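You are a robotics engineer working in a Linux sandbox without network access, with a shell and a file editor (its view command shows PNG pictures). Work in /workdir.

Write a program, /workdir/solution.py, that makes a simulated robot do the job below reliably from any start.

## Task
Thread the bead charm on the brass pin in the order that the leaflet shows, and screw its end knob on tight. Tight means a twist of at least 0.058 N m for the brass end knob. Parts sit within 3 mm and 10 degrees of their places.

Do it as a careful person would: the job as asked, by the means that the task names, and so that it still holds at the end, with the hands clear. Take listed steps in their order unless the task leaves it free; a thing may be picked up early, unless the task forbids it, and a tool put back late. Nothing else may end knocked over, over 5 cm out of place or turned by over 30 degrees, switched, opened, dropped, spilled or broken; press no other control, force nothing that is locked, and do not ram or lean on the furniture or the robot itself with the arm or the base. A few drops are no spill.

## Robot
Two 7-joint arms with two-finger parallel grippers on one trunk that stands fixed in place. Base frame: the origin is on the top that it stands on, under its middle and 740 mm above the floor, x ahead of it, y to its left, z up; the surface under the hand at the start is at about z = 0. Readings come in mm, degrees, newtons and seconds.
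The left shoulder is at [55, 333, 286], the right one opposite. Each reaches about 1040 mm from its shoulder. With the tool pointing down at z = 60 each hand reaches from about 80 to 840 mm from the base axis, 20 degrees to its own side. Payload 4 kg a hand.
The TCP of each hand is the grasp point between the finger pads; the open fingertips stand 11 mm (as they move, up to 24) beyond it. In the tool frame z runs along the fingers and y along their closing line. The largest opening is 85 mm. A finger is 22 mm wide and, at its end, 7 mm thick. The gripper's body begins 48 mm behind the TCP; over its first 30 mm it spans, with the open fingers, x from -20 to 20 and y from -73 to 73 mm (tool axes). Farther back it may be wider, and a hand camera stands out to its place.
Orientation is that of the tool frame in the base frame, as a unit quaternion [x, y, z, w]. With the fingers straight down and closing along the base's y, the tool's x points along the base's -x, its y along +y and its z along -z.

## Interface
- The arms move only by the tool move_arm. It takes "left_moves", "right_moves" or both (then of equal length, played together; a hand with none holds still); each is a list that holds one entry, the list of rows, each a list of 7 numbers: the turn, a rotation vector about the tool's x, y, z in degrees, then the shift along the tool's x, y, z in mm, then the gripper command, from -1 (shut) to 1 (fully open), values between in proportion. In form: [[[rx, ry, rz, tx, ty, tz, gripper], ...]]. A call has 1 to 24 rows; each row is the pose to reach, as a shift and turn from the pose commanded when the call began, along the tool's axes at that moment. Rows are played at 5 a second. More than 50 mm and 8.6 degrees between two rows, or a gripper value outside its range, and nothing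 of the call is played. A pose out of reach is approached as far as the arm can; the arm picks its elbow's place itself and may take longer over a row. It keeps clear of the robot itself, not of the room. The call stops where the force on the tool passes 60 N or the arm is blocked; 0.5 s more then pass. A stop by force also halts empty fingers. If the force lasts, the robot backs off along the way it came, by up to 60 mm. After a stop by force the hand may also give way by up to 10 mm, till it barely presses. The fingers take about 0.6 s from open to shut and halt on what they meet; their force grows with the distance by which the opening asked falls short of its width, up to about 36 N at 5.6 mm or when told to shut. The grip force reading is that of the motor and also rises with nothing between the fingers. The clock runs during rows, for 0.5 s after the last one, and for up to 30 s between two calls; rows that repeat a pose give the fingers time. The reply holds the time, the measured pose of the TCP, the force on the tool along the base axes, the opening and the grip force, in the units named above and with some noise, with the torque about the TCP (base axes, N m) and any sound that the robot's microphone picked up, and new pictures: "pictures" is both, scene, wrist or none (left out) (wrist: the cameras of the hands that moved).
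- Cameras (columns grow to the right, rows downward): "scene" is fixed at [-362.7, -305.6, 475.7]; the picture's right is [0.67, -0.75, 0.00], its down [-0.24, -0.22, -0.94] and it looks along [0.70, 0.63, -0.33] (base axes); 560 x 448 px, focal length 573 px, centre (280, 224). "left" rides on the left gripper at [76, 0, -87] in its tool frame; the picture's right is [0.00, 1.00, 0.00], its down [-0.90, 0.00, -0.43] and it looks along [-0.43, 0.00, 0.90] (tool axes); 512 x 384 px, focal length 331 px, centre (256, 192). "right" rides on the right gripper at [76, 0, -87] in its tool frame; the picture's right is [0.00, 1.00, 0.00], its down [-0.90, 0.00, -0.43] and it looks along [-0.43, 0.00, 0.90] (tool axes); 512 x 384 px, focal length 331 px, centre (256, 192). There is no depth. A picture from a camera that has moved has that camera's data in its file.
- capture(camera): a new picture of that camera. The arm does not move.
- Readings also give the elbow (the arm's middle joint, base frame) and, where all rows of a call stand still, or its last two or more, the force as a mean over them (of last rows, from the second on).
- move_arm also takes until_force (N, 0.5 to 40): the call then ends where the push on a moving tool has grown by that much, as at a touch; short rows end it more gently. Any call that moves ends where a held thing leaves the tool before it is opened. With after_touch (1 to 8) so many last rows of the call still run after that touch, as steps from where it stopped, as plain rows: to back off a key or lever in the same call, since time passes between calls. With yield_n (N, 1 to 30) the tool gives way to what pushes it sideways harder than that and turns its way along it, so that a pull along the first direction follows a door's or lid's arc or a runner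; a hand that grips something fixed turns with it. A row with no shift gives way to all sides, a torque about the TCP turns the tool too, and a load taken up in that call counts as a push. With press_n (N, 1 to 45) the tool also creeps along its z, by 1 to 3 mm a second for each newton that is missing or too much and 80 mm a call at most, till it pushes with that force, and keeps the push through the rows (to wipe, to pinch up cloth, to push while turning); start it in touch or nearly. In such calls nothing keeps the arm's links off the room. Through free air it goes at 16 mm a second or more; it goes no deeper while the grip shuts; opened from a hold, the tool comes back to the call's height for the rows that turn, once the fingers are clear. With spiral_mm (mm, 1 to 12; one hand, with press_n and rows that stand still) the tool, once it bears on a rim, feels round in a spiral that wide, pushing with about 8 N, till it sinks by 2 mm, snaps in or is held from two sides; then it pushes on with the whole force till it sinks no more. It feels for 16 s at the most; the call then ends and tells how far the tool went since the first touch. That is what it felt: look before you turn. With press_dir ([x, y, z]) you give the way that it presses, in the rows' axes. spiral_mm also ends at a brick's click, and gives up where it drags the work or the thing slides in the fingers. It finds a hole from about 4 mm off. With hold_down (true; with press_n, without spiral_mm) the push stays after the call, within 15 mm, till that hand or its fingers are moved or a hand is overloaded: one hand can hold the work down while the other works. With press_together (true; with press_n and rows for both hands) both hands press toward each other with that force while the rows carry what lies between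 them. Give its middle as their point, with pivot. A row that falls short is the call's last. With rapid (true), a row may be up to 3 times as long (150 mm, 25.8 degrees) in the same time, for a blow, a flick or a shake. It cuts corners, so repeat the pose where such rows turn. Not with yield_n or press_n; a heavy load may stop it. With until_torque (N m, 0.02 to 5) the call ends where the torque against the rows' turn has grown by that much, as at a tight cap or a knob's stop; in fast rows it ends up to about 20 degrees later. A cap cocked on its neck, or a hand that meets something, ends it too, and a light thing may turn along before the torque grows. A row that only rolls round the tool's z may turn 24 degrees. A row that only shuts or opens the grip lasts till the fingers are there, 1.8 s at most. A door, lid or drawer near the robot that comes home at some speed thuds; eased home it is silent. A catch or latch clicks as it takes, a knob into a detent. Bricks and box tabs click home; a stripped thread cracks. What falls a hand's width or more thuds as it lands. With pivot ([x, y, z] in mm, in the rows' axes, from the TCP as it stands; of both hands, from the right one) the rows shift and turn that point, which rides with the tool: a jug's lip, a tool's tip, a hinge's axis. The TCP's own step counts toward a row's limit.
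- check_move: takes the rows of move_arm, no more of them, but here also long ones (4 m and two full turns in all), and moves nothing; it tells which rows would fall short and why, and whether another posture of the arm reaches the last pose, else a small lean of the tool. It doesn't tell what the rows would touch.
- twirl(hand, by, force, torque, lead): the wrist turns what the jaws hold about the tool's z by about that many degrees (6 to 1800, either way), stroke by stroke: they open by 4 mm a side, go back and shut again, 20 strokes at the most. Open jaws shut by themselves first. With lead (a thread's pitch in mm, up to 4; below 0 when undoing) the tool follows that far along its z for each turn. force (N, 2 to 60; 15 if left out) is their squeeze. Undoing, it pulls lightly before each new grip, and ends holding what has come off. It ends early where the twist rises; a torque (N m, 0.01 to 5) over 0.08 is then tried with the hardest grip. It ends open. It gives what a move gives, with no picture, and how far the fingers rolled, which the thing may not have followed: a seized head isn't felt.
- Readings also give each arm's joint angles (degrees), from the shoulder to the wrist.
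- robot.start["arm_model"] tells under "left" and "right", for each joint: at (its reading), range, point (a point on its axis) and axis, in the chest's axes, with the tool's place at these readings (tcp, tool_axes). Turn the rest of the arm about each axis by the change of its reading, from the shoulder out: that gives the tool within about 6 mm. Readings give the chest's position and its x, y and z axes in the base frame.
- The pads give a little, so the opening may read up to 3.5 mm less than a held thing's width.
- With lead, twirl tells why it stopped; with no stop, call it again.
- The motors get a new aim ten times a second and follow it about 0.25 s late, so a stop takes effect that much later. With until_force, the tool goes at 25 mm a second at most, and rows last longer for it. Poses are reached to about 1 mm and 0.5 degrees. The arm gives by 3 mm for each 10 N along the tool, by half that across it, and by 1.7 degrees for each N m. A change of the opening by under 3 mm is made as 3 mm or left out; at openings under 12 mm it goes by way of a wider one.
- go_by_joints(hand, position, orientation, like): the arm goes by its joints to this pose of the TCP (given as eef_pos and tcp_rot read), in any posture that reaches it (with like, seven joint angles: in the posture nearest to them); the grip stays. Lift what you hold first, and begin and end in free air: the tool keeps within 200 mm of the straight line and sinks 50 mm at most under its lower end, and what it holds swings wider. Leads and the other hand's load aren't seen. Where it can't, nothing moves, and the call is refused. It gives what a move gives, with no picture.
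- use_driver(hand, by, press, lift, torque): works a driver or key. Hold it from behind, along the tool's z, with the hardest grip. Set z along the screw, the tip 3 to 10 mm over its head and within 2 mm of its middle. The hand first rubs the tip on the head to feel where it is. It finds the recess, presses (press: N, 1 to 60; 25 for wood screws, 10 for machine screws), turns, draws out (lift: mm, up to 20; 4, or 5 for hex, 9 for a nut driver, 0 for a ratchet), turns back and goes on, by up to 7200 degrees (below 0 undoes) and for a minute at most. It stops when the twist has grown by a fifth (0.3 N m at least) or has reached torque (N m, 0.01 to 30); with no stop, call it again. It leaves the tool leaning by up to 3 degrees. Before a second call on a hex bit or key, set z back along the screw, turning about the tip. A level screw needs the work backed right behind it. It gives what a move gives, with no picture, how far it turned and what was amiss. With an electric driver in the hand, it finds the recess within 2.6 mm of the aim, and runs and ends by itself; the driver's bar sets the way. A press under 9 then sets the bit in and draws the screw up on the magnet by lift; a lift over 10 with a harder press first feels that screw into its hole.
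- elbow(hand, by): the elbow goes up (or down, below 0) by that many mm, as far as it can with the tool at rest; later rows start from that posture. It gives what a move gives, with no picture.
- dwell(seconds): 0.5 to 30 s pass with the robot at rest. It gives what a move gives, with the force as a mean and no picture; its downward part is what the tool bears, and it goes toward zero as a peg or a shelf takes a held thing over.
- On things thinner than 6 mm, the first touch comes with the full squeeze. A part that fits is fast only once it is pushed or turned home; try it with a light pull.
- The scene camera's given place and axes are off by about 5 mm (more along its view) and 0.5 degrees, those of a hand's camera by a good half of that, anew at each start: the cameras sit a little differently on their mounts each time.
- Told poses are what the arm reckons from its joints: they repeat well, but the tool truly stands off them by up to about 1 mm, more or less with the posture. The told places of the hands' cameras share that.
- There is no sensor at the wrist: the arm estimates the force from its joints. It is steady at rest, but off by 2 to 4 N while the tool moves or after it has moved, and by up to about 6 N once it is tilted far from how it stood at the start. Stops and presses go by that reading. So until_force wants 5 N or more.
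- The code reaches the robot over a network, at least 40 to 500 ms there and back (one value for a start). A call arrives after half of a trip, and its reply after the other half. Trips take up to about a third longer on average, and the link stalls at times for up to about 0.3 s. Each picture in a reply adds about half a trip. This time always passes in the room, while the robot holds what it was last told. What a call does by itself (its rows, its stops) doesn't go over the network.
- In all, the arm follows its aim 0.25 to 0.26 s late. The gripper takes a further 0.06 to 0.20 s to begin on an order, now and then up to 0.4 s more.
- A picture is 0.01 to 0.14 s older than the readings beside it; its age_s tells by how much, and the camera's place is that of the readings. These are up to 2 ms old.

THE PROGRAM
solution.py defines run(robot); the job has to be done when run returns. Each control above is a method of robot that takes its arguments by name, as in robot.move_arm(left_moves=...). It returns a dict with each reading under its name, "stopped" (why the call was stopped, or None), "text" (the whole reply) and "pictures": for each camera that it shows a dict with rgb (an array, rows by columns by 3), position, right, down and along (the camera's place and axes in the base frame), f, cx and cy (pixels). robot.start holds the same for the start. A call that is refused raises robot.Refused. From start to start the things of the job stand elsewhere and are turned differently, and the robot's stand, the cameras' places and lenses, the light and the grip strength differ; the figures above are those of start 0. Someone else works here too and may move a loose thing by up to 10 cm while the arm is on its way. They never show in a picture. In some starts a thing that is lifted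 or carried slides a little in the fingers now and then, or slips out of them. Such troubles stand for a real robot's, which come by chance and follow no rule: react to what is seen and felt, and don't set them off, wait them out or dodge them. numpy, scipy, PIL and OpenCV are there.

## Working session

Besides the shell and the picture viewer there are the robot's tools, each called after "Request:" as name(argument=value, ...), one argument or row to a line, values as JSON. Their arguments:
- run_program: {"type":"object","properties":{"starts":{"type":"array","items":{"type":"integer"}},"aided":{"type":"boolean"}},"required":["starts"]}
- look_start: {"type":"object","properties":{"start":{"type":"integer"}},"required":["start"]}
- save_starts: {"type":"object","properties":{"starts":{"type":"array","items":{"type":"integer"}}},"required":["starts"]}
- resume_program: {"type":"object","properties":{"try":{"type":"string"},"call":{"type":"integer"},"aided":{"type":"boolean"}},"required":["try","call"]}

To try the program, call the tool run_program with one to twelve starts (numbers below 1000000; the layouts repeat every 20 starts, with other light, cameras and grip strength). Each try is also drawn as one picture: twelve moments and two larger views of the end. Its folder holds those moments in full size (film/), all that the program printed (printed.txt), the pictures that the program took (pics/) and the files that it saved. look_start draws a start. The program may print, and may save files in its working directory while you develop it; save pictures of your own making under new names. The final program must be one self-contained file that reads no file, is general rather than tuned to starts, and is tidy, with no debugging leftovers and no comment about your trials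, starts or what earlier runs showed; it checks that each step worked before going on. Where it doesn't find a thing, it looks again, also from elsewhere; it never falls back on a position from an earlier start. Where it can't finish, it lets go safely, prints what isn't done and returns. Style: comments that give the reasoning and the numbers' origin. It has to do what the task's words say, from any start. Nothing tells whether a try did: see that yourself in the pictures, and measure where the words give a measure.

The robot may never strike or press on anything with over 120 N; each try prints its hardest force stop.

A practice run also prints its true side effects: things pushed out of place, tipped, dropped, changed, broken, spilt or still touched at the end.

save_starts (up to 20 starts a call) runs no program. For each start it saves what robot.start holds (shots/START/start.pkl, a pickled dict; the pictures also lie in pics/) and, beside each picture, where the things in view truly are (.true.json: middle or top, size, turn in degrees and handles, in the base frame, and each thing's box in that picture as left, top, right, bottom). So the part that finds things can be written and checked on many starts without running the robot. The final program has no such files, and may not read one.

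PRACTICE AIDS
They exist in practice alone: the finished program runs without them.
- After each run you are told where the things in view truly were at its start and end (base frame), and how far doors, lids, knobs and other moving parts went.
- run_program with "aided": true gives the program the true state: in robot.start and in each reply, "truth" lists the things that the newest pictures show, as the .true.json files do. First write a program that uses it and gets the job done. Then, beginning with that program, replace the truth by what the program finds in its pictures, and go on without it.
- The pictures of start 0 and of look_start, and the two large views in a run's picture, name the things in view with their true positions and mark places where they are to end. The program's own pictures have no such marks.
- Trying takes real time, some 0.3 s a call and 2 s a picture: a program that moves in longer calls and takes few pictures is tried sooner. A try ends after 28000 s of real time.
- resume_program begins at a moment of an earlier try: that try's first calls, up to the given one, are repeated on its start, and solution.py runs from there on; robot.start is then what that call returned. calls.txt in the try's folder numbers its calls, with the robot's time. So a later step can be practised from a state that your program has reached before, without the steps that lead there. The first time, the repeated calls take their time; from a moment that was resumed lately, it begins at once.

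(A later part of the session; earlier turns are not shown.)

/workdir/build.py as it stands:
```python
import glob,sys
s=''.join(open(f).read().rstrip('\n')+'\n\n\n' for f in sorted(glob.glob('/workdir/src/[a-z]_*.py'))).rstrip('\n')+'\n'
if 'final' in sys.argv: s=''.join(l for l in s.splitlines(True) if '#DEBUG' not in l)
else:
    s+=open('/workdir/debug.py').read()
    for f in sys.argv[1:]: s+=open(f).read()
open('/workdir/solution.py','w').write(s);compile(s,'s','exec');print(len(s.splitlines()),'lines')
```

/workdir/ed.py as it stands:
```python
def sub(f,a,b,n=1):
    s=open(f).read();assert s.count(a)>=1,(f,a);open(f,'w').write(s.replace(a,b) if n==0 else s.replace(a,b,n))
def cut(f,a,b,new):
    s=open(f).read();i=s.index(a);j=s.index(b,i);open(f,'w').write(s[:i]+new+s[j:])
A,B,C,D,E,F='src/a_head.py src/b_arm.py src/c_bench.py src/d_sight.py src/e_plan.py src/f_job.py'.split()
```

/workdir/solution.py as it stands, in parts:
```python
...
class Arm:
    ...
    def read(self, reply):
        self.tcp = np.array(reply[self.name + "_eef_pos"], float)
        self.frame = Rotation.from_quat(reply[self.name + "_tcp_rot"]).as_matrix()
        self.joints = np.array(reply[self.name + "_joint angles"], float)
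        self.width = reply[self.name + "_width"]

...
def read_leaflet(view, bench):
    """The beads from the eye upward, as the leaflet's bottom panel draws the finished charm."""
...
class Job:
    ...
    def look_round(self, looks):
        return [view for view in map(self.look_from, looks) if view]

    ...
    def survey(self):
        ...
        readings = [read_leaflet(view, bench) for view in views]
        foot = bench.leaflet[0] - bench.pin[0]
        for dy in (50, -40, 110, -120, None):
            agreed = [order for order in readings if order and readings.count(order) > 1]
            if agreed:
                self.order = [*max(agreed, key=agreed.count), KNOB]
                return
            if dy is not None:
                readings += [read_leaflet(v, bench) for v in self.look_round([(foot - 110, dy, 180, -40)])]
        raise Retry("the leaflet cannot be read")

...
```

```bash
cd /workdir && sed -n 281,560p src/f_job.py; cat debug.py
```

```text
            pose = grasp.pose + np.append(seen.centre - part.centre, [0, 0])
            # For the pin the bore has to be known to 5 degrees; for moving the part, 15 will do.
            agrees = seen.axis @ part.axis > np.cos(np.radians(5 if grasp.ready else 15))
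            if agrees and bench.hand_room(pose[None], grasp.opening, seen)[0] > min(0, grasp.room - 0.7):
                break
        else:
            raise Retry("no grasp agrees with how it is seen to lie")

        failed.append(pose)
        arm.go(pose + [0, 0, 30, 0, 0])
        arm.move(pose, step=5, until_force=10)
        if arm.tcp[2] > pose[2] + 2.5:
            raise Retry("the fingers met something on the way down")
        arm.move(pose, opening=0, wait=3)
        del bench.parts[kind.name]
        self.held = arm, seen, grasp._replace(pose=pose)
        self.check_hold()
        self.carry(pose + [0, 0, HOVER, 0, 0], step=20)
        failed.pop()

    def has_hold(self):
        """The pads give, so the opening reads up to 3.5 mm under the width of what they hold."""
        arm, part, _ = self.held
        return 2 * part.kind.radius - 4.5 < arm.width < max(2 * part.kind.radius, part.kind.height) + 3.5

    def check_hold(self):
        if not self.has_hold():
            raise Retry(f"it is not in the fingers, which are {self.held[0].width} mm apart")

    def carry(self, *poses, **options):
        self.held[0].go(*poses, **options)
        self.check_hold()

    def set_down(self):
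        """Put the held part on a free spot and return True, or else put it back where it was."""
        arm, part, grasp = self.held
        if arm is self.left:
            self.place_right("park")
        free = choose_release(self.bench, arm, part, grasp)
        pose = grasp.pose + [0, 0, 1, 0, 0] if free is None else free
        note("release", pose)  #DEBUG
        self.carry(*way(self.bench, arm.pose, pose + [0, 0, 20, 0, 0])[1:])
        arm.move(pose, step=4, until_force=7)
        centre = arm.tcp + arm.frame @ grasp.offset
        arm.move(arm.pose, opening=grasp.opening + 4, wait=3)
        self.held = None
        arm.go(arm.pose + [0, 0, HOVER, 0, 0], step=20)
        centre[2] = self.bench.support(centre) + part.kind.height / 2
        self.bench.parts[part.kind.name] = Part(part.kind, centre, UP, CLEAR)
        return free is not None

    # ------------------------------------------------------------------------- at the pin

    def aim(self):
        """Hold the part just over the pin and see both with both cameras. Returns the pose
        that puts its underside on the tip; the cameras' own errors drop out of that."""
        left, (_, part, grasp) = self.left, self.held
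        over = holding_at(self.tip + LOOK_GAP * UP, grasp.offset, THREAD_YAW, grasp.upright)
        for rise in (0, 5, 10, 3):
            self.carry(over + [0, 0, rise, 0, 0])
            self.place_right("watch")
            own, side = left.view(), self.right.view()
            tips = [find_tip(view, self.tip) for view in (own, side)]
            if any(tip is None for tip in tips):
                continue
            # Along the closing line (x) the cameras differ, but always by the same amount. Where
            # they depart from that, one of them has taken something else for the tip.
            usual, skew = np.median(self.skews), tips[1][0] - tips[0][0]
            self.skews.append(skew)
            # From the side a shaded part's flanks merge with the pads: that view gives its height only.
            guess = left.tcp + left.frame @ grasp.offset
            near = fit(own, part.kind, guess, UP, (3, 7))
            far = fit(side, part.kind, np.array([near.centre[0] + skew, *guess[1:]]), UP, (0, 7))
            centre, tip = meet(own, near.centre, side, far.centre), meet(own, tips[0], side, tips[1])
            note("aim", guess, [near, far], tips)  #DEBUG
            note("met", centre, tip, skew, usual, left.frame.T @ (centre - left.tcp), grasp.offset)  #DEBUG
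            tip_seen = abs(skew - usual) < 1.5 and abs(tip[2] - PIN_TOP) < 5
            if tip_seen and min(near.score, far.score) > 0.3:
                self.tip = tip
                offset = left.frame.T @ (centre - left.tcp)
                self.held = left, part, grasp._replace(offset=offset)
                if part.kind is KNOB and abs(offset[0]) > 3.5:
                    raise Retry("it has slid off the wrist's axis")
                shift = tip + part.kind.height / 2 * UP - centre
                return np.array([*(left.tcp + shift), THREAD_YAW, grasp.upright])
        raise Retry("it cannot be lined up with the pin")

    def feed(self, depth, enough):
        """Lower the held part over the pin's tip by depth, or till it meets something. If that
        is short of enough it sits on the tip: lift it and aim again."""
        left, grasp = self.left, self.held[2]
        over = holding_at(self.tip + LOOK_GAP * UP, grasp.offset, THREAD_YAW, grasp.upright)
        self.carry(*way(self.bench, left.pose, over)[1:])
        for _ in range(3):
            touch = self.aim()
            # The arm lands within about 1 mm; a second try at the same pose halves that.
            for _ in range(3):
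                self.carry(touch + [0, 0, 4, 0, 0], step=10)
                if np.linalg.norm(left.tcp[:2] - touch[:2]) < 0.4:
                    break
            left.move(touch - [0, 0, depth, 0, 0], step=2, until_force=6)
            note("fed", touch, left.pose, touch[2] - left.tcp[2])  #DEBUG
            self.check_hold()
            if touch[2] - left.tcp[2] >= enough:
                return touch
        self.carry(touch + [0, 0, 20, 0, 0])
        raise Retry("it does not go over the pin's tip")

    def thread(self):
        """Put the held bead over the pin, take it as far down as the hand can, and let go."""
        left, kind = self.left, self.held[1].kind
        try:
            touch = self.feed(12, 7)
        except Retry:
            # A bead that has left the fingers over the pin may well have gone down it.
            if self.has_hold() or np.linalg.norm(left.tcp[:2] - self.tip[:2]) > 30:
                raise
        else:
            low = max(PIN_TOP - PIN_IN_HAND, self.bench.stack + kind.height / 2 + 3)
            left.move(touch - [0, 0, PIN_TOP + kind.height / 2 - low, 0, 0], step=5, until_force=7)
        self.let_go()

    def set_knob(self):
        """Set the held knob on the pin, whose tip goes about 2.7 mm in before the threads meet."""
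        self.feed(6, 1.9)
        self.seat, self.turned, self.knob_hold = self.left.tcp, 0.0, self.held

    def stroke(self, by, torque):
        """Turn the knob by one stroke; returns what stopped that, if anything. Each stroke starts
        from the same yaw: left to itself, the wrist would run into its stop and swing the elbow."""
        left = self.left
        if not self.held:
            lead = PITCH * np.clip(self.turned / 360, 0, 6.5)
            left.go(np.array([*(self.seat - lead * UP), THREAD_YAW + min(by, 0), 0]), opening=26)
        self.held = None
        reply = self.call("twirl", hand="left", by=by, force=30, torque=torque, lead=PITCH * np.sign(by))
        left.yaw -= reply["fingers rolled"]
        self.turned += reply["fingers rolled"]
        stop = reply["stopped"] or ""
        if "nothing" in stop:
            self.seat = None
            raise Retry("it has left the pin")
        return stop

    def tighten(self):
        """Turn the knob down till two strokes have ended on the twist. One that binds early sits
        askew, and one that never binds has missed the thread: both are taken off again."""
        stops, torque = 0, SNUG
        while stops < 2 and self.turned < 10 * 360:
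            binds = "twist" in self.stroke(STROKE, torque)
            # A stroke that runs on at the higher twist proves nothing: the pads may be slipping.
            stops = stops + binds if binds or torque == TIGHT else 0
            torque = TIGHT if binds and self.turned > FEWEST_TURNS * 360 else SNUG
        if stops == 2 and self.turned > FEWEST_TURNS * 360:
            return self.let_go()
        for _ in range(int(self.turned / STROKE) + 3):
            if "come off" in self.stroke(-STROKE, 0.15):
                self.held, self.seat, self.left.grip = self.knob_hold, None, -1.0
                break
        raise Retry("it does not run down the thread as it should")

    def let_go(self):
        """Open the left hand and take it straight up."""
        self.left.move(self.left.pose, opening=36, wait=3)
        self.held = None
        self.left.go(raised(self.left.pose))

    def shows_on_pin(self, view, kind):
        """Whether a view shows this part in its place on the pin."""
        z = CHARM_TOP - KNOB.height / 2 if kind is KNOB else self.bench.stack + kind.height / 2
        place = np.array([*self.tip[:2], z + self.tip[2] - PIN_TOP])
        seen = judged(view, fit(view, kind, place, UP, 2.5))
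        note("on pin", place, [seen], colour_of(view, seen), mismatch(colour_of(view, seen), kind.colour))  #DEBUG
        return seen.score > 0.35      # half of what a clear outline scores

    # ------------------------------------------------------------------------- the whole

    def recover(self):
        """After a failed attempt: hands empty and up, so that the next one starts clean."""
        if self.held and self.has_hold():
            self.held[0].go(raised(self.held[0].pose))
            self.set_down()
        self.held = None
        for arm in (self.left, self.right):
            if arm.tcp[2] < TRAVEL - 5 and not (arm is self.right and self.right_at):
                arm.move(arm.pose, opening=max(arm.width, 30), wait=2)
                arm.go(raised(arm.pose))

    def put_on(self, kind, failed):
        """One attempt at a part; True if the side camera then sees it in its place. A part that
        cannot go on the pin as it lies is only moved to where it can be taken better."""
        if self.seat is None:
            self.pick(kind, failed)
            grasp = self.held[2]
            if not grasp.ready:
                if not self.set_down():
                    failed += [grasp.pose] * 2
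                self.left_to_work()
                return False
        if kind is KNOB:
            if self.seat is None:
                self.set_knob()
            self.tighten()
        else:
            self.thread()
        self.place_right("watch")
        return self.shows_on_pin(self.right.view(), kind)

    def mount(self, kind):
        """Get one part onto the pin, in as many attempts as is reasonable."""
        failed = []
        for attempt in range(15):
            try:
                self.recover()
                if self.put_on(kind, failed):
                    return
            except Retry as trouble:
                # A bead that is nowhere on the bench may have gone down the pin unseen.
                if isinstance(trouble, Lost) and kind is not KNOB:
                    if sum(self.shows_on_pin(view, kind) for view in self.overviews[:3]) > 1:
                        return
                print(f"{kind.name}: {trouble}")
                note("RETRY", kind.name, trouble)  #DEBUG
                if attempt % 3 == 2:        # the map may be out of date
                    self.bench.parts.pop(kind.name, None)
        raise GiveUp(f"the {kind.name} could not be put on")

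    def work(self):
        self.calibrate()
        for _ in range(3):
            try:
                self.survey()
                break
            except Retry as trouble:
                print(f"survey: {trouble}")
        else:
            raise GiveUp("the job's place could not be made out")
        print("The leaflet shows:", ", ".join(kind.name for kind in self.order))
        for kind in self.order:
            self.mount(kind)
            self.done.append(kind)
            self.bench.stack += kind.height
            note("done", kind.name)  #DEBUG
        print("The charm is threaded and its knob is tight.")


def run(robot):
    job = Job(robot)
    try:
        job.work()
    except GiveUp as trouble:
        undone = [kind.name for kind in job.order or [] if kind not in job.done]
        print(f"Stopped: {trouble}. Not done: {', '.join(undone) or 'everything'}.")
    try:
        job.recover()
        job.left_to_work()
        job.go_home(job.left, HOMES["left"][0])
    except Retry as trouble:
        print(f"The hands could not be cleared: {trouble}.")


import pickle as _pickle, time as _time
np.set_printoptions(precision=2, suppress=True, linewidth=250)
_LOG = []; _LAST = {}
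def _fmt(a):
    if isinstance(a, Part): return f"<{a.kind.name.split()[0]} {np.round(a.centre,1)} {'' if a.axis[2]==1 else np.round(a.axis,2)} s={a.score:.2f}>"
    if isinstance(a, Grasp): return f"<{np.round(a.pose,1)} off {np.round(a.offset,1)} up {a.upright:.0f} room {a.room:.1f} {a.ready}>"
    if isinstance(a, (float, np.floating)): return f"{a:.2f}"
    if isinstance(a, np.ndarray): return str(np.round(a, 2))
    if isinstance(a, (list, tuple, type({}.values()))): return '[' + ' '.join(_fmt(x) for x in a) + ']'
    return str(a)
_OUT = open('notes.txt', 'w') if 'lib' not in __name__ else None
def _say(*a):
    print(f"[{_LAST.get('clock',0):.0f}]", *a, file=_OUT, flush=True)
def note(*a):
    _say(*map(_fmt, a))
    for x in a:
        if isinstance(x, list) and x and isinstance(x[0], Part): _LAST['kind'] = x[0].kind.name
    if a[0] in ('close', 'met', 'on pin') and 'truth' in _LAST and 'kind' in _LAST:
        _say('      truth', [(t['centre'], t.get('tilt')) for t in _LAST['truth'] if t['name'].endswith(_LAST['kind'])])
    _LOG.append(('note', a[0], ' '.join(map(_fmt, a))))
def trace(job, name, arguments, reply):
    for k in ('clock', 'truth'):
        if k in reply: _LAST[k] = reply[k]
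    _LAST['n'] = _LAST.get('n', 0) + 1
    odd = [l for l in reply['text'].split('\n') if l.startswith(('heard', 'stopped', 'the ', 'sound', 'fingers rolled')) or 'short' in l]
    if odd: _say(f"#{_LAST['n']} {name}:", ' | '.join(o[:110] for o in odd), reply.get('left_eef_pos'), reply.get('left_width'))
    if any('leant' in o or 'heard' in o for o in odd): print(f"#{_LAST['n']} [{_LAST['clock']}]", name, odd)
    if 'left_elbow' in reply:
        _LOG.append(('call', name, arguments, {k: v for k, v in reply.items() if k not in ('pictures', 'truth')}, {a.name: (a.joints, a.tcp, a.frame) for a in (job.left, job.right)}))
        if job.bench.wall and job.bench.wall - reply['left_elbow'][1] < 70: _say('ELBOW near wall', job.bench.wall - reply['left_elbow'][1], reply['left_joint angles'])
    if name == 'go_by_joints' and abs(arguments['like'][1]) > 6 and np.abs(np.subtract(arguments['like'], reply[arguments['hand'] + '_joint angles'])).max() > 5:
        _say('SWING off', np.round(arguments['like']), reply[arguments['hand'] + '_joint angles'])
    if name == 'capture':
        arm = job.bench.arms[arguments['camera']]; p = dict(reply['pictures'][arm.name]); p['rgb'] = cv2.imencode('.png', p['rgb'])[1]
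        _LOG.append(('view', arm.name, p, dict(tcp=arm.tcp, frame=arm.frame, width=arm.width, camera_shift=arm.camera_shift, camera_turn=arm.camera_turn, joints=arm.joints), reply.get('truth'), _LAST.get('clock')))
        _say(f"#{_LAST['n']} view {sum(l[0] == 'view' for l in _LOG) - 1} {arm.name}")
def dump():
    _pickle.dump(_LOG, open('log.pkl', 'wb')); _say('cpu', _time.process_time())
_run = run
def run(robot):
    try: _run(robot)
    finally: dump()
```

Request:
run_program(
  starts=[42,45,44,40],
  aided=true,
)

```text
start 42: the program ran to its end; ended at 659 s after 260 calls; force stops 0; side effects: none; picture: runs/029_start42/film.png
truly, at the start (base frame, mm): large turquoise bead middle [276.0, 244.0, 8.0], turned -21.0 degrees; large china bead middle [450.0, 200.0, 10.0], turned -78.0 degrees; large agate bead middle [194.0, 55.0, 11.0], turned 86.0 degrees; large walnut bead middle [404.0, 212.0, 9.0], turned 120.0 degrees; large jade bead middle [314.0, 371.0, 21.0], turned 88.0 degrees; large amber bead middle [345.0, 346.0, 9.0], turned -30.0 degrees; large obsidian bead middle [287.0, 169.0, 7.0], turned -31.0 degrees; brass end knob middle [434.0, 376.0, 8.0], turned 155.0 degrees; brass bead pin middle [320.0, 233.0, 86.0], turned -90.0 degrees; large amethyst bead middle [319.0, 409.0, 19.0], turned -106.0 degrees; large glass bead middle [204.0, 388.0, 21.0], turned -106.0 degrees; bead board middle [262.0, 399.0, 8.0], turned -106.0 degrees; large quartz bead middle [278.0, 124.0, 21.0], turned -90.0 degrees; bead board middle [330.0, 98.0, 8.0], turned -90.0 degrees; leaflet middle [602.0, 215.0, 133.0], turned -95.0 degrees; bobbin spindle middle [315.0, -136.0, 47.0], turned -90.0 degrees
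truly, at the end (base frame, mm): large turquoise bead middle [320.0, 233.0, 37.0], turned 98.0 degrees; large china bead middle [321.0, 233.0, 55.0], turned -86.0 degrees; large agate bead middle [321.0, 233.0, 76.0], turned 103.0 degrees; large walnut bead middle [321.0, 233.0, 95.0], turned 99.0 degrees; large jade bead middle [321.0, 233.0, 114.0], turned 98.0 degrees; large amber bead middle [321.0, 233.0, 132.0], turned -100.0 degrees; large obsidian bead middle [321.0, 233.0, 149.0], turned 171.0 degrees; brass end knob middle [320.0, 233.0, 165.0], turned 114.0 degrees; leaflet middle [602.0, 215.0, 133.0], turned -95.0 degrees; brass bead pin middle [320.0, 233.0, 86.0], turned -90.0 degrees; drive wheel middle [421.0, -182.0, 26.0], turned -90.0 degrees; bead board middle [330.0, 98.0, 8.0], turned -90.0 degrees; large quartz bead middle [278.0, 124.0, 21.0], turned -90.0 degrees; bobbin spindle middle [315.0, -136.0, 47.0], turned -90.0 degrees; spooler parts board middle [355.0, -182.0, 12.0], turned -90.0 degrees; large amethyst bead middle [319.0, 409.0, 19.0], turned -106.0 degrees
The leaflet shows: turquoise bead, china bead, agate bead, walnut bead, jade bead, amber bead, obsidian bead, end knob
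The charm is threaded and its knob is tight.

start 45: the program ran to its end; ended at 689 s after 245 calls; force stops 0; side effects: none; picture: runs/029_start45/film.png
truly, at the start (base frame, mm): large turquoise bead middle [212.0, 161.0, 8.0], turned 125.0 degrees; large china bead middle [395.0, 599.0, 10.0], turned 152.0 degrees; large agate bead middle [272.0, 437.0, 11.0], turned 133.0 degrees; large walnut bead middle [206.0, 256.0, 9.0], turned 150.0 degrees; large jade bead middle [229.0, 622.0, 10.0], turned 122.0 degrees; large amber bead middle [194.0, 336.0, 9.0], turned -141.0 degrees; large obsidian bead middle [436.0, 253.0, 18.0], turned 60.0 degrees; brass end knob middle [324.0, 427.0, 16.0], turned 4.0 degrees; bobbin spindle middle [315.0, 14.0, 47.0], turned -90.0 degrees; crank handle middle [315.0, -32.0, 40.0], turned -90.0 degrees; drive wheel middle [421.0, -32.0, 26.0], turned -90.0 degrees; large amethyst bead middle [382.0, 544.0, 19.0], turned -90.0 degrees; bare white bobbin middle [315.0, -78.0, 33.0], turned -90.0 degrees; axle thumb nut middle [258.0, 16.0, 19.0], turned -90.0 degrees; spooler parts board middle [355.0, -32.0, 12.0], turned -90.0 degrees; bead board middle [330.0, 518.0, 8.0], turned -90.0 degrees
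truly, at the end (base frame, mm): large turquoise bead middle [320.0, 383.0, 37.0], turned -57.0 degrees; large china bead middle [319.0, 383.0, 55.0], turned -28.0 degrees; large agate bead middle [320.0, 383.0, 76.0], turned 98.0 degrees; large walnut bead middle [320.0, 383.0, 95.0], turned -97.0 degrees; large jade bead middle [320.0, 383.0, 114.0], turned -66.0 degrees; large amber bead middle [320.0, 383.0, 132.0], turned -30.0 degrees; large obsidian bead middle [320.0, 382.0, 149.0], turned 110.0 degrees; brass end knob middle [320.0, 383.0, 165.0], turned -51.0 degrees; bead board middle [362.0, 244.0, 8.0], turned -63.0 degrees; large quartz bead middle [304.0, 244.0, 21.0], turned -63.0 degrees; leaflet middle [590.0, 395.0, 133.0], turned -91.0 degrees; leaflet middle [619.0, -287.0, 133.0], turned -90.0 degrees; brass bead pin middle [320.0, 383.0, 86.0], turned -90.0 degrees; bobbin spindle middle [315.0, 14.0, 47.0], turned -90.0 degrees; bare white bobbin middle [315.0, -78.0, 33.0], turned -90.0 degrees; drive wheel middle [421.0, -32.0, 26.0], turned -90.0 degrees
The leaflet shows: turquoise bead, china bead, agate bead, walnut bead, jade bead, amber bead, obsidian bead, end knob
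The charm is threaded and its knob is tight.

start 44: the program ran to its end; ended at 689 s after 265 calls; force stops 0; side effects: none; picture: runs/029_start44/film.png
truly, at the start (base frame, mm): large turquoise bead middle [222.0, -30.0, 8.0], turned 31.0 degrees; large china bead middle [397.0, 195.0, 10.0], turned 41.0 degrees; large agate bead middle [266.0, 414.0, 11.0], turned -52.0 degrees; large walnut bead middle [335.0, 205.0, 9.0], turned -54.0 degrees; large jade bead middle [295.0, 243.0, 10.0], turned -125.0 degrees; large amber bead middle [292.0, 123.0, 9.0], turned 31.0 degrees; large obsidian bead middle [407.0, 349.0, 7.0], turned 28.0 degrees; brass end knob middle [237.0, -71.0, 8.0], turned -167.0 degrees; leaflet middle [535.0, 174.0, 133.0], turned -90.0 degrees; bead board middle [252.0, 60.0, 8.0], turned -92.0 degrees; brass bead pin middle [270.0, 183.0, 86.0], turned -90.0 degrees; large quartz bead middle [201.0, 87.0, 21.0], turned -92.0 degrees; bobbin spindle middle [265.0, -186.0, 47.0], turned -90.0 degrees; drive wheel middle [371.0, -232.0, 26.0], turned -90.0 degrees; spooler parts board middle [305.0, -232.0, 12.0], turned -90.0 degrees; large amethyst bead middle [291.0, 347.0, 19.0], turned -74.0 degrees
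truly, at the end (base frame, mm): large turquoise bead middle [270.0, 183.0, 37.0], turned -145.0 degrees; large china bead middle [270.0, 183.0, 55.0], turned 49.0 degrees; large agate bead middle [270.0, 183.0, 76.0], turned 108.0 degrees; large walnut bead middle [270.0, 183.0, 95.0], turned -12.0 degrees; large jade bead middle [270.0, 183.0, 114.0], turned -113.0 degrees; large amber bead middle [270.0, 183.0, 132.0], turned -149.0 degrees; large obsidian bead middle [270.0, 183.0, 149.0], turned -31.0 degrees; brass end knob middle [270.0, 183.0, 165.0], turned -178.0 degrees; leaflet middle [535.0, 174.0, 133.0], turned -90.0 degrees; brass bead pin middle [270.0, 183.0, 86.0], turned -90.0 degrees; drive wheel middle [371.0, -232.0, 26.0], turned -90.0 degrees; bobbin spindle middle [265.0, -186.0, 47.0], turned -90.0 degrees; large amethyst bead middle [291.0, 347.0, 19.0], turned -74.0 degrees; spooler parts board middle [305.0, -232.0, 12.0], turned -90.0 degrees; bead board middle [248.0, 308.0, 8.0], turned -74.0 degrees; bead board middle [252.0, 60.0, 8.0], turned -92.0 degrees
The leaflet shows: turquoise bead, china bead, agate bead, walnut bead, jade bead, amber bead, obsidian bead, end knob
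The charm is threaded and its knob is tight.

start 40: the program ran to its end; ended at 700 s after 267 calls; force stops 0; side effects: none; picture: runs/029_start40/film.png
truly, at the start (base frame, mm): large turquoise bead middle [187.0, 131.0, 8.0], turned 49.0 degrees; large china bead middle [322.0, 401.0, 10.0], turned 69.0 degrees; large agate bead middle [473.0, 78.0, 11.0], turned 89.0 degrees; large walnut bead middle [264.0, 217.0, 9.0], turned 175.0 degrees; large jade bead middle [260.0, 174.0, 10.0], turned 163.0 degrees; large amber bead middle [193.0, 242.0, 9.0], turned -79.0 degrees; large obsidian bead middle [220.0, 369.0, 7.0], turned -82.0 degrees; brass end knob middle [472.0, 113.0, 8.0], turned 148.0 degrees; brass bead pin middle [320.0, 183.0, 86.0], turned -90.0 degrees; large quartz bead middle [278.0, 74.0, 21.0], turned -90.0 degrees; bead board middle [330.0, 48.0, 8.0], turned -90.0 degrees; large glass bead middle [278.0, 292.0, 21.0], turned -90.0 degrees; leaflet middle [613.0, 144.0, 133.0], turned -93.0 degrees; large amethyst bead middle [382.0, 344.0, 19.0], turned -90.0 degrees; bead board middle [330.0, 318.0, 8.0], turned -90.0 degrees; bobbin spindle middle [315.0, -186.0, 47.0], turned -90.0 degrees
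truly, at the end (base frame, mm): large turquoise bead middle [320.0, 183.0, 37.0], turned -136.0 degrees; large china bead middle [320.0, 182.0, 55.0], turned -123.0 degrees; large agate bead middle [320.0, 183.0, 76.0], turned 87.0 degrees; large walnut bead middle [320.0, 183.0, 95.0], turned 151.0 degrees; large jade bead middle [320.0, 183.0, 114.0], turned 30.0 degrees; large amber bead middle [320.0, 183.0, 132.0], turned 72.0 degrees; large obsidian bead middle [320.0, 183.0, 149.0], turned 38.0 degrees; brass end knob middle [320.0, 183.0, 165.0], turned 110.0 degrees; leaflet middle [613.0, 144.0, 133.0], turned -93.0 degrees; brass bead pin middle [320.0, 183.0, 86.0], turned -90.0 degrees; large amethyst bead middle [382.0, 344.0, 19.0], turned -90.0 degrees; bobbin spindle middle [315.0, -186.0, 47.0], turned -90.0 degrees; bead board middle [330.0, 318.0, 8.0], turned -90.0 degrees; large glass bead middle [278.0, 292.0, 21.0], turned -90.0 degrees; spooler parts board middle [355.0, -232.0, 12.0], turned -90.0 degrees; large quartz bead middle [278.0, 74.0, 21.0], turned -90.0 degrees
The leaflet shows: turquoise bead, china bead, agate bead, walnut bead, jade bead, amber bead, obsidian bead, end knob
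The charm is threaded and its knob is tight.
```

```bash
cd /workdir; for s in 42 45 44 40; do echo == $s; grep -E "RETRY|ELBOW|leant|search|release|survey|twist|left the tool|SWING|heard|cpu" runs/029_start$s/notes.txt | cut -c1-220; done
```

```text
== 42
[59] survey [319.11 233.19] 493.00 [507.11 0.08] [ 0.25 -0.06 -0.27] 3 1 [<glass [203.1 387.5  20.5]  s=1.10> <china [449.1 199.7  10. ]  s=0.85> <quartz [277.  123.7  21. ]  s=0.83> <end [432.8 376.2   8.5]  s=0.78> <ob
[130] release [214.87 -29.26  29.    30.    20.  ]
[629] #249 twirl: fingers rolled: 70.0 | stopped: the twist at the wrist rose to the torque asked for [320.7, 230.8, 183.1] 25.3
[644] #251 twirl: fingers rolled: 2.0 | stopped: the twist at the wrist rose to the torque asked for [320.4, 231.9, 182.7] 24.9
[659] cpu 69.645883239
== 45
[65] survey [321.06 383.69] 649.00 [495.06 0.01] [-0.14 -0.17 -0.26] 3 1 [<walnut [206.9 256.6   9. ]  s=0.97> <china [395.7 600.1  10. ]  s=0.80> <end [325.3 427.3  16. ]  s=0.77> <obsidian [437.4 253.2  18.5]  s=0.97> 
[413] release [391.06 136.16  28.72 270.    15.  ]
[658] #235 twirl: fingers rolled: 70.0 | stopped: the twist at the wrist rose to the torque asked for [320.2, 384.0, 183.1] 24.8
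[673] #237 twirl: fingers rolled: 2.0 | stopped: the twist at the wrist rose to the torque asked for [320.0, 383.6, 182.9] 24.8
[689] cpu 65.537636295
== 44
[59] survey [270.92 182.91] 445.00 [440.92 0.00] [-0.05 -0.34  0.31] 3 1 [<obsidian [408.6 347.9   7.5]  s=1.00> <jade [295.3 245.8   9.5]  s=0.65> <china [397.3 194.   10. ]  s=0.87> <quartz [201.4  87.8  21. ]  s=0.83>
[178] release [335.9  -72.91  28.61 220.    35.  ]
[301] release [325.06 -78.12  27.3  190.   -20.  ]
[656] #254 twirl: fingers rolled: 71.0 | stopped: the twist at the wrist rose to the torque asked for [270.3, 184.3, 182.6] 24.8
[672] #256 twirl: fingers rolled: 2.0 | stopped: the twist at the wrist rose to the torque asked for [270.1, 184.6, 181.9] 24.8
[689] cpu 74.513837123
== 40
[59] survey [318.34 181.28] 443.00 [518.34 0.05] [ 0.06 -0.   -0.25] 3 1 [<china [320.9 400.2  10. ]  s=0.71> <end [470.9 112.    8.5]  s=0.74> <quartz [276.2  73.3  21. ]  s=0.86> <walnut [262.9 216.2   9. ]  s=0.98> <j
[271] release [208.34 -73.26  27.57 270.    -5.  ]
[670] #256 twirl: fingers rolled: 71.0 | stopped: the twist at the wrist rose to the torque asked for [318.5, 181.7, 182.4] 24.8
[685] #258 twirl: fingers rolled: 3.0 | stopped: the twist at the wrist rose to the torque asked for [319.4, 180.6, 182.5] 24.8
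[700] cpu 75.45130576
```

View /workdir/runs/029_start45/film.png

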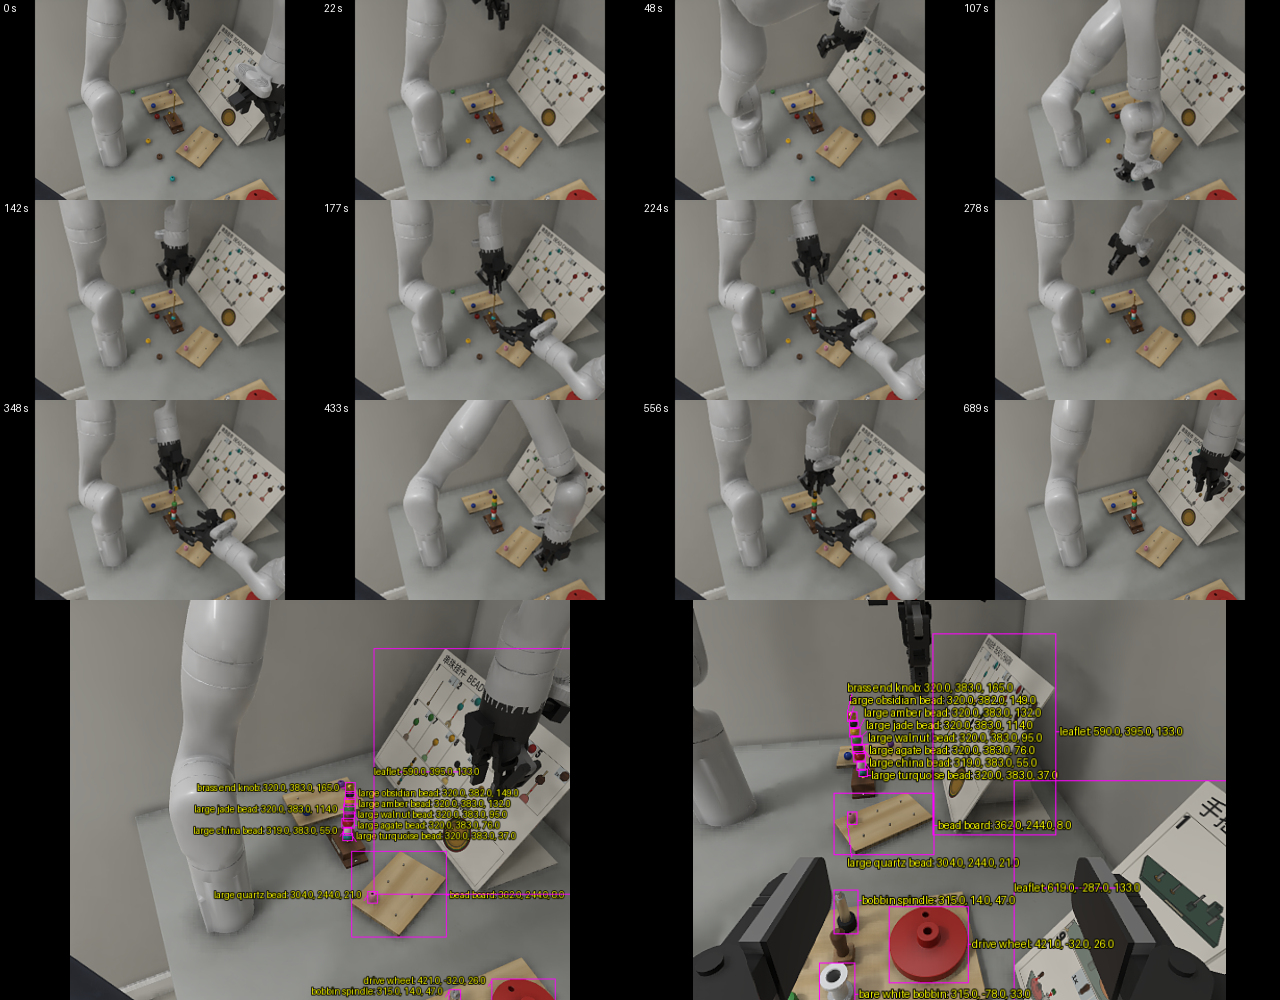

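```bash
cd /workdir && python3 build.py final && awk 'length>105{print FILENAME": "FNR": "length}' solution.py; grep -n -i -E "debug|note\(|trace\(|open\(|pickle|trial|start [0-9]" solution.py; python3 - <<'E'
import ast,re
src=open('solution.py').read()
t=ast.parse(src)
names=set()
for n in ast.walk(t):
    if isinstance(n,(ast.FunctionDef,ast.ClassDef)): names.add(n.name)
    if isinstance(n,ast.Name) and isinstance(n.ctx,ast.Store): names.add(n.id)
    if isinstance(n,ast.Attribute) and isinstance(n.ctx,ast.Store): names.add(n.attr)
    if isinstance(n,ast.arg): names.add(n.arg)
for x in sorted(names):
    if len(re.findall(r'\b'+re.escape(x)+r'\b',src))<2: print('once',x)
# unused locals
for f in ast.walk(t):
    if isinstance(f,ast.FunctionDef):
        st={n.id for n in ast.walk(f) if isinstance(n,ast.Name) and isinstance(n.ctx,ast.Store)}|{a.arg for a in f.args.args}
        ld={n.id for n in ast.walk(f) if isinstance(n,ast.Name) and isinstance(n.ctx,ast.Load)}
        u=st-ld-{'_','self'}
        if u: print(f.name,u)
E
cp solution.py final_v2.py; cp -r src src_v2
```

```text
1541 lines
solution.py: 1176: 107
908:def first_open(arm, ways, joints):
990:    k = first_open(arm, ways, joints)
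1011:    k = first_open(arm, way(bench, arm.pose, poses), arm.joints)
1164:        self.take_note(views)
1188:    def take_note(self, views):
1209:            self.take_note(views)
1226:            self.take_note([view])
1228:        self.take_note([view])
```

```bash
cd /workdir && python3 - <<'E'
from ed import *
sub(F,"""                readings += [read_leaflet(v, bench) for v in self.look_round([(foot - 110, dy, 180, -40)])]
""","""                closer = self.look_round([(foot - 110, dy, 180, -40)])
                readings += [read_leaflet(view, bench) for view in closer]
""")
E
python3 build.py final && awk 'length>105{print FILENAME": "FNR": "length}' solution.py; cp solution.py final_v2.py; rm -rf src_v2; cp -r src src_v2
```

```text
1542 lines
```

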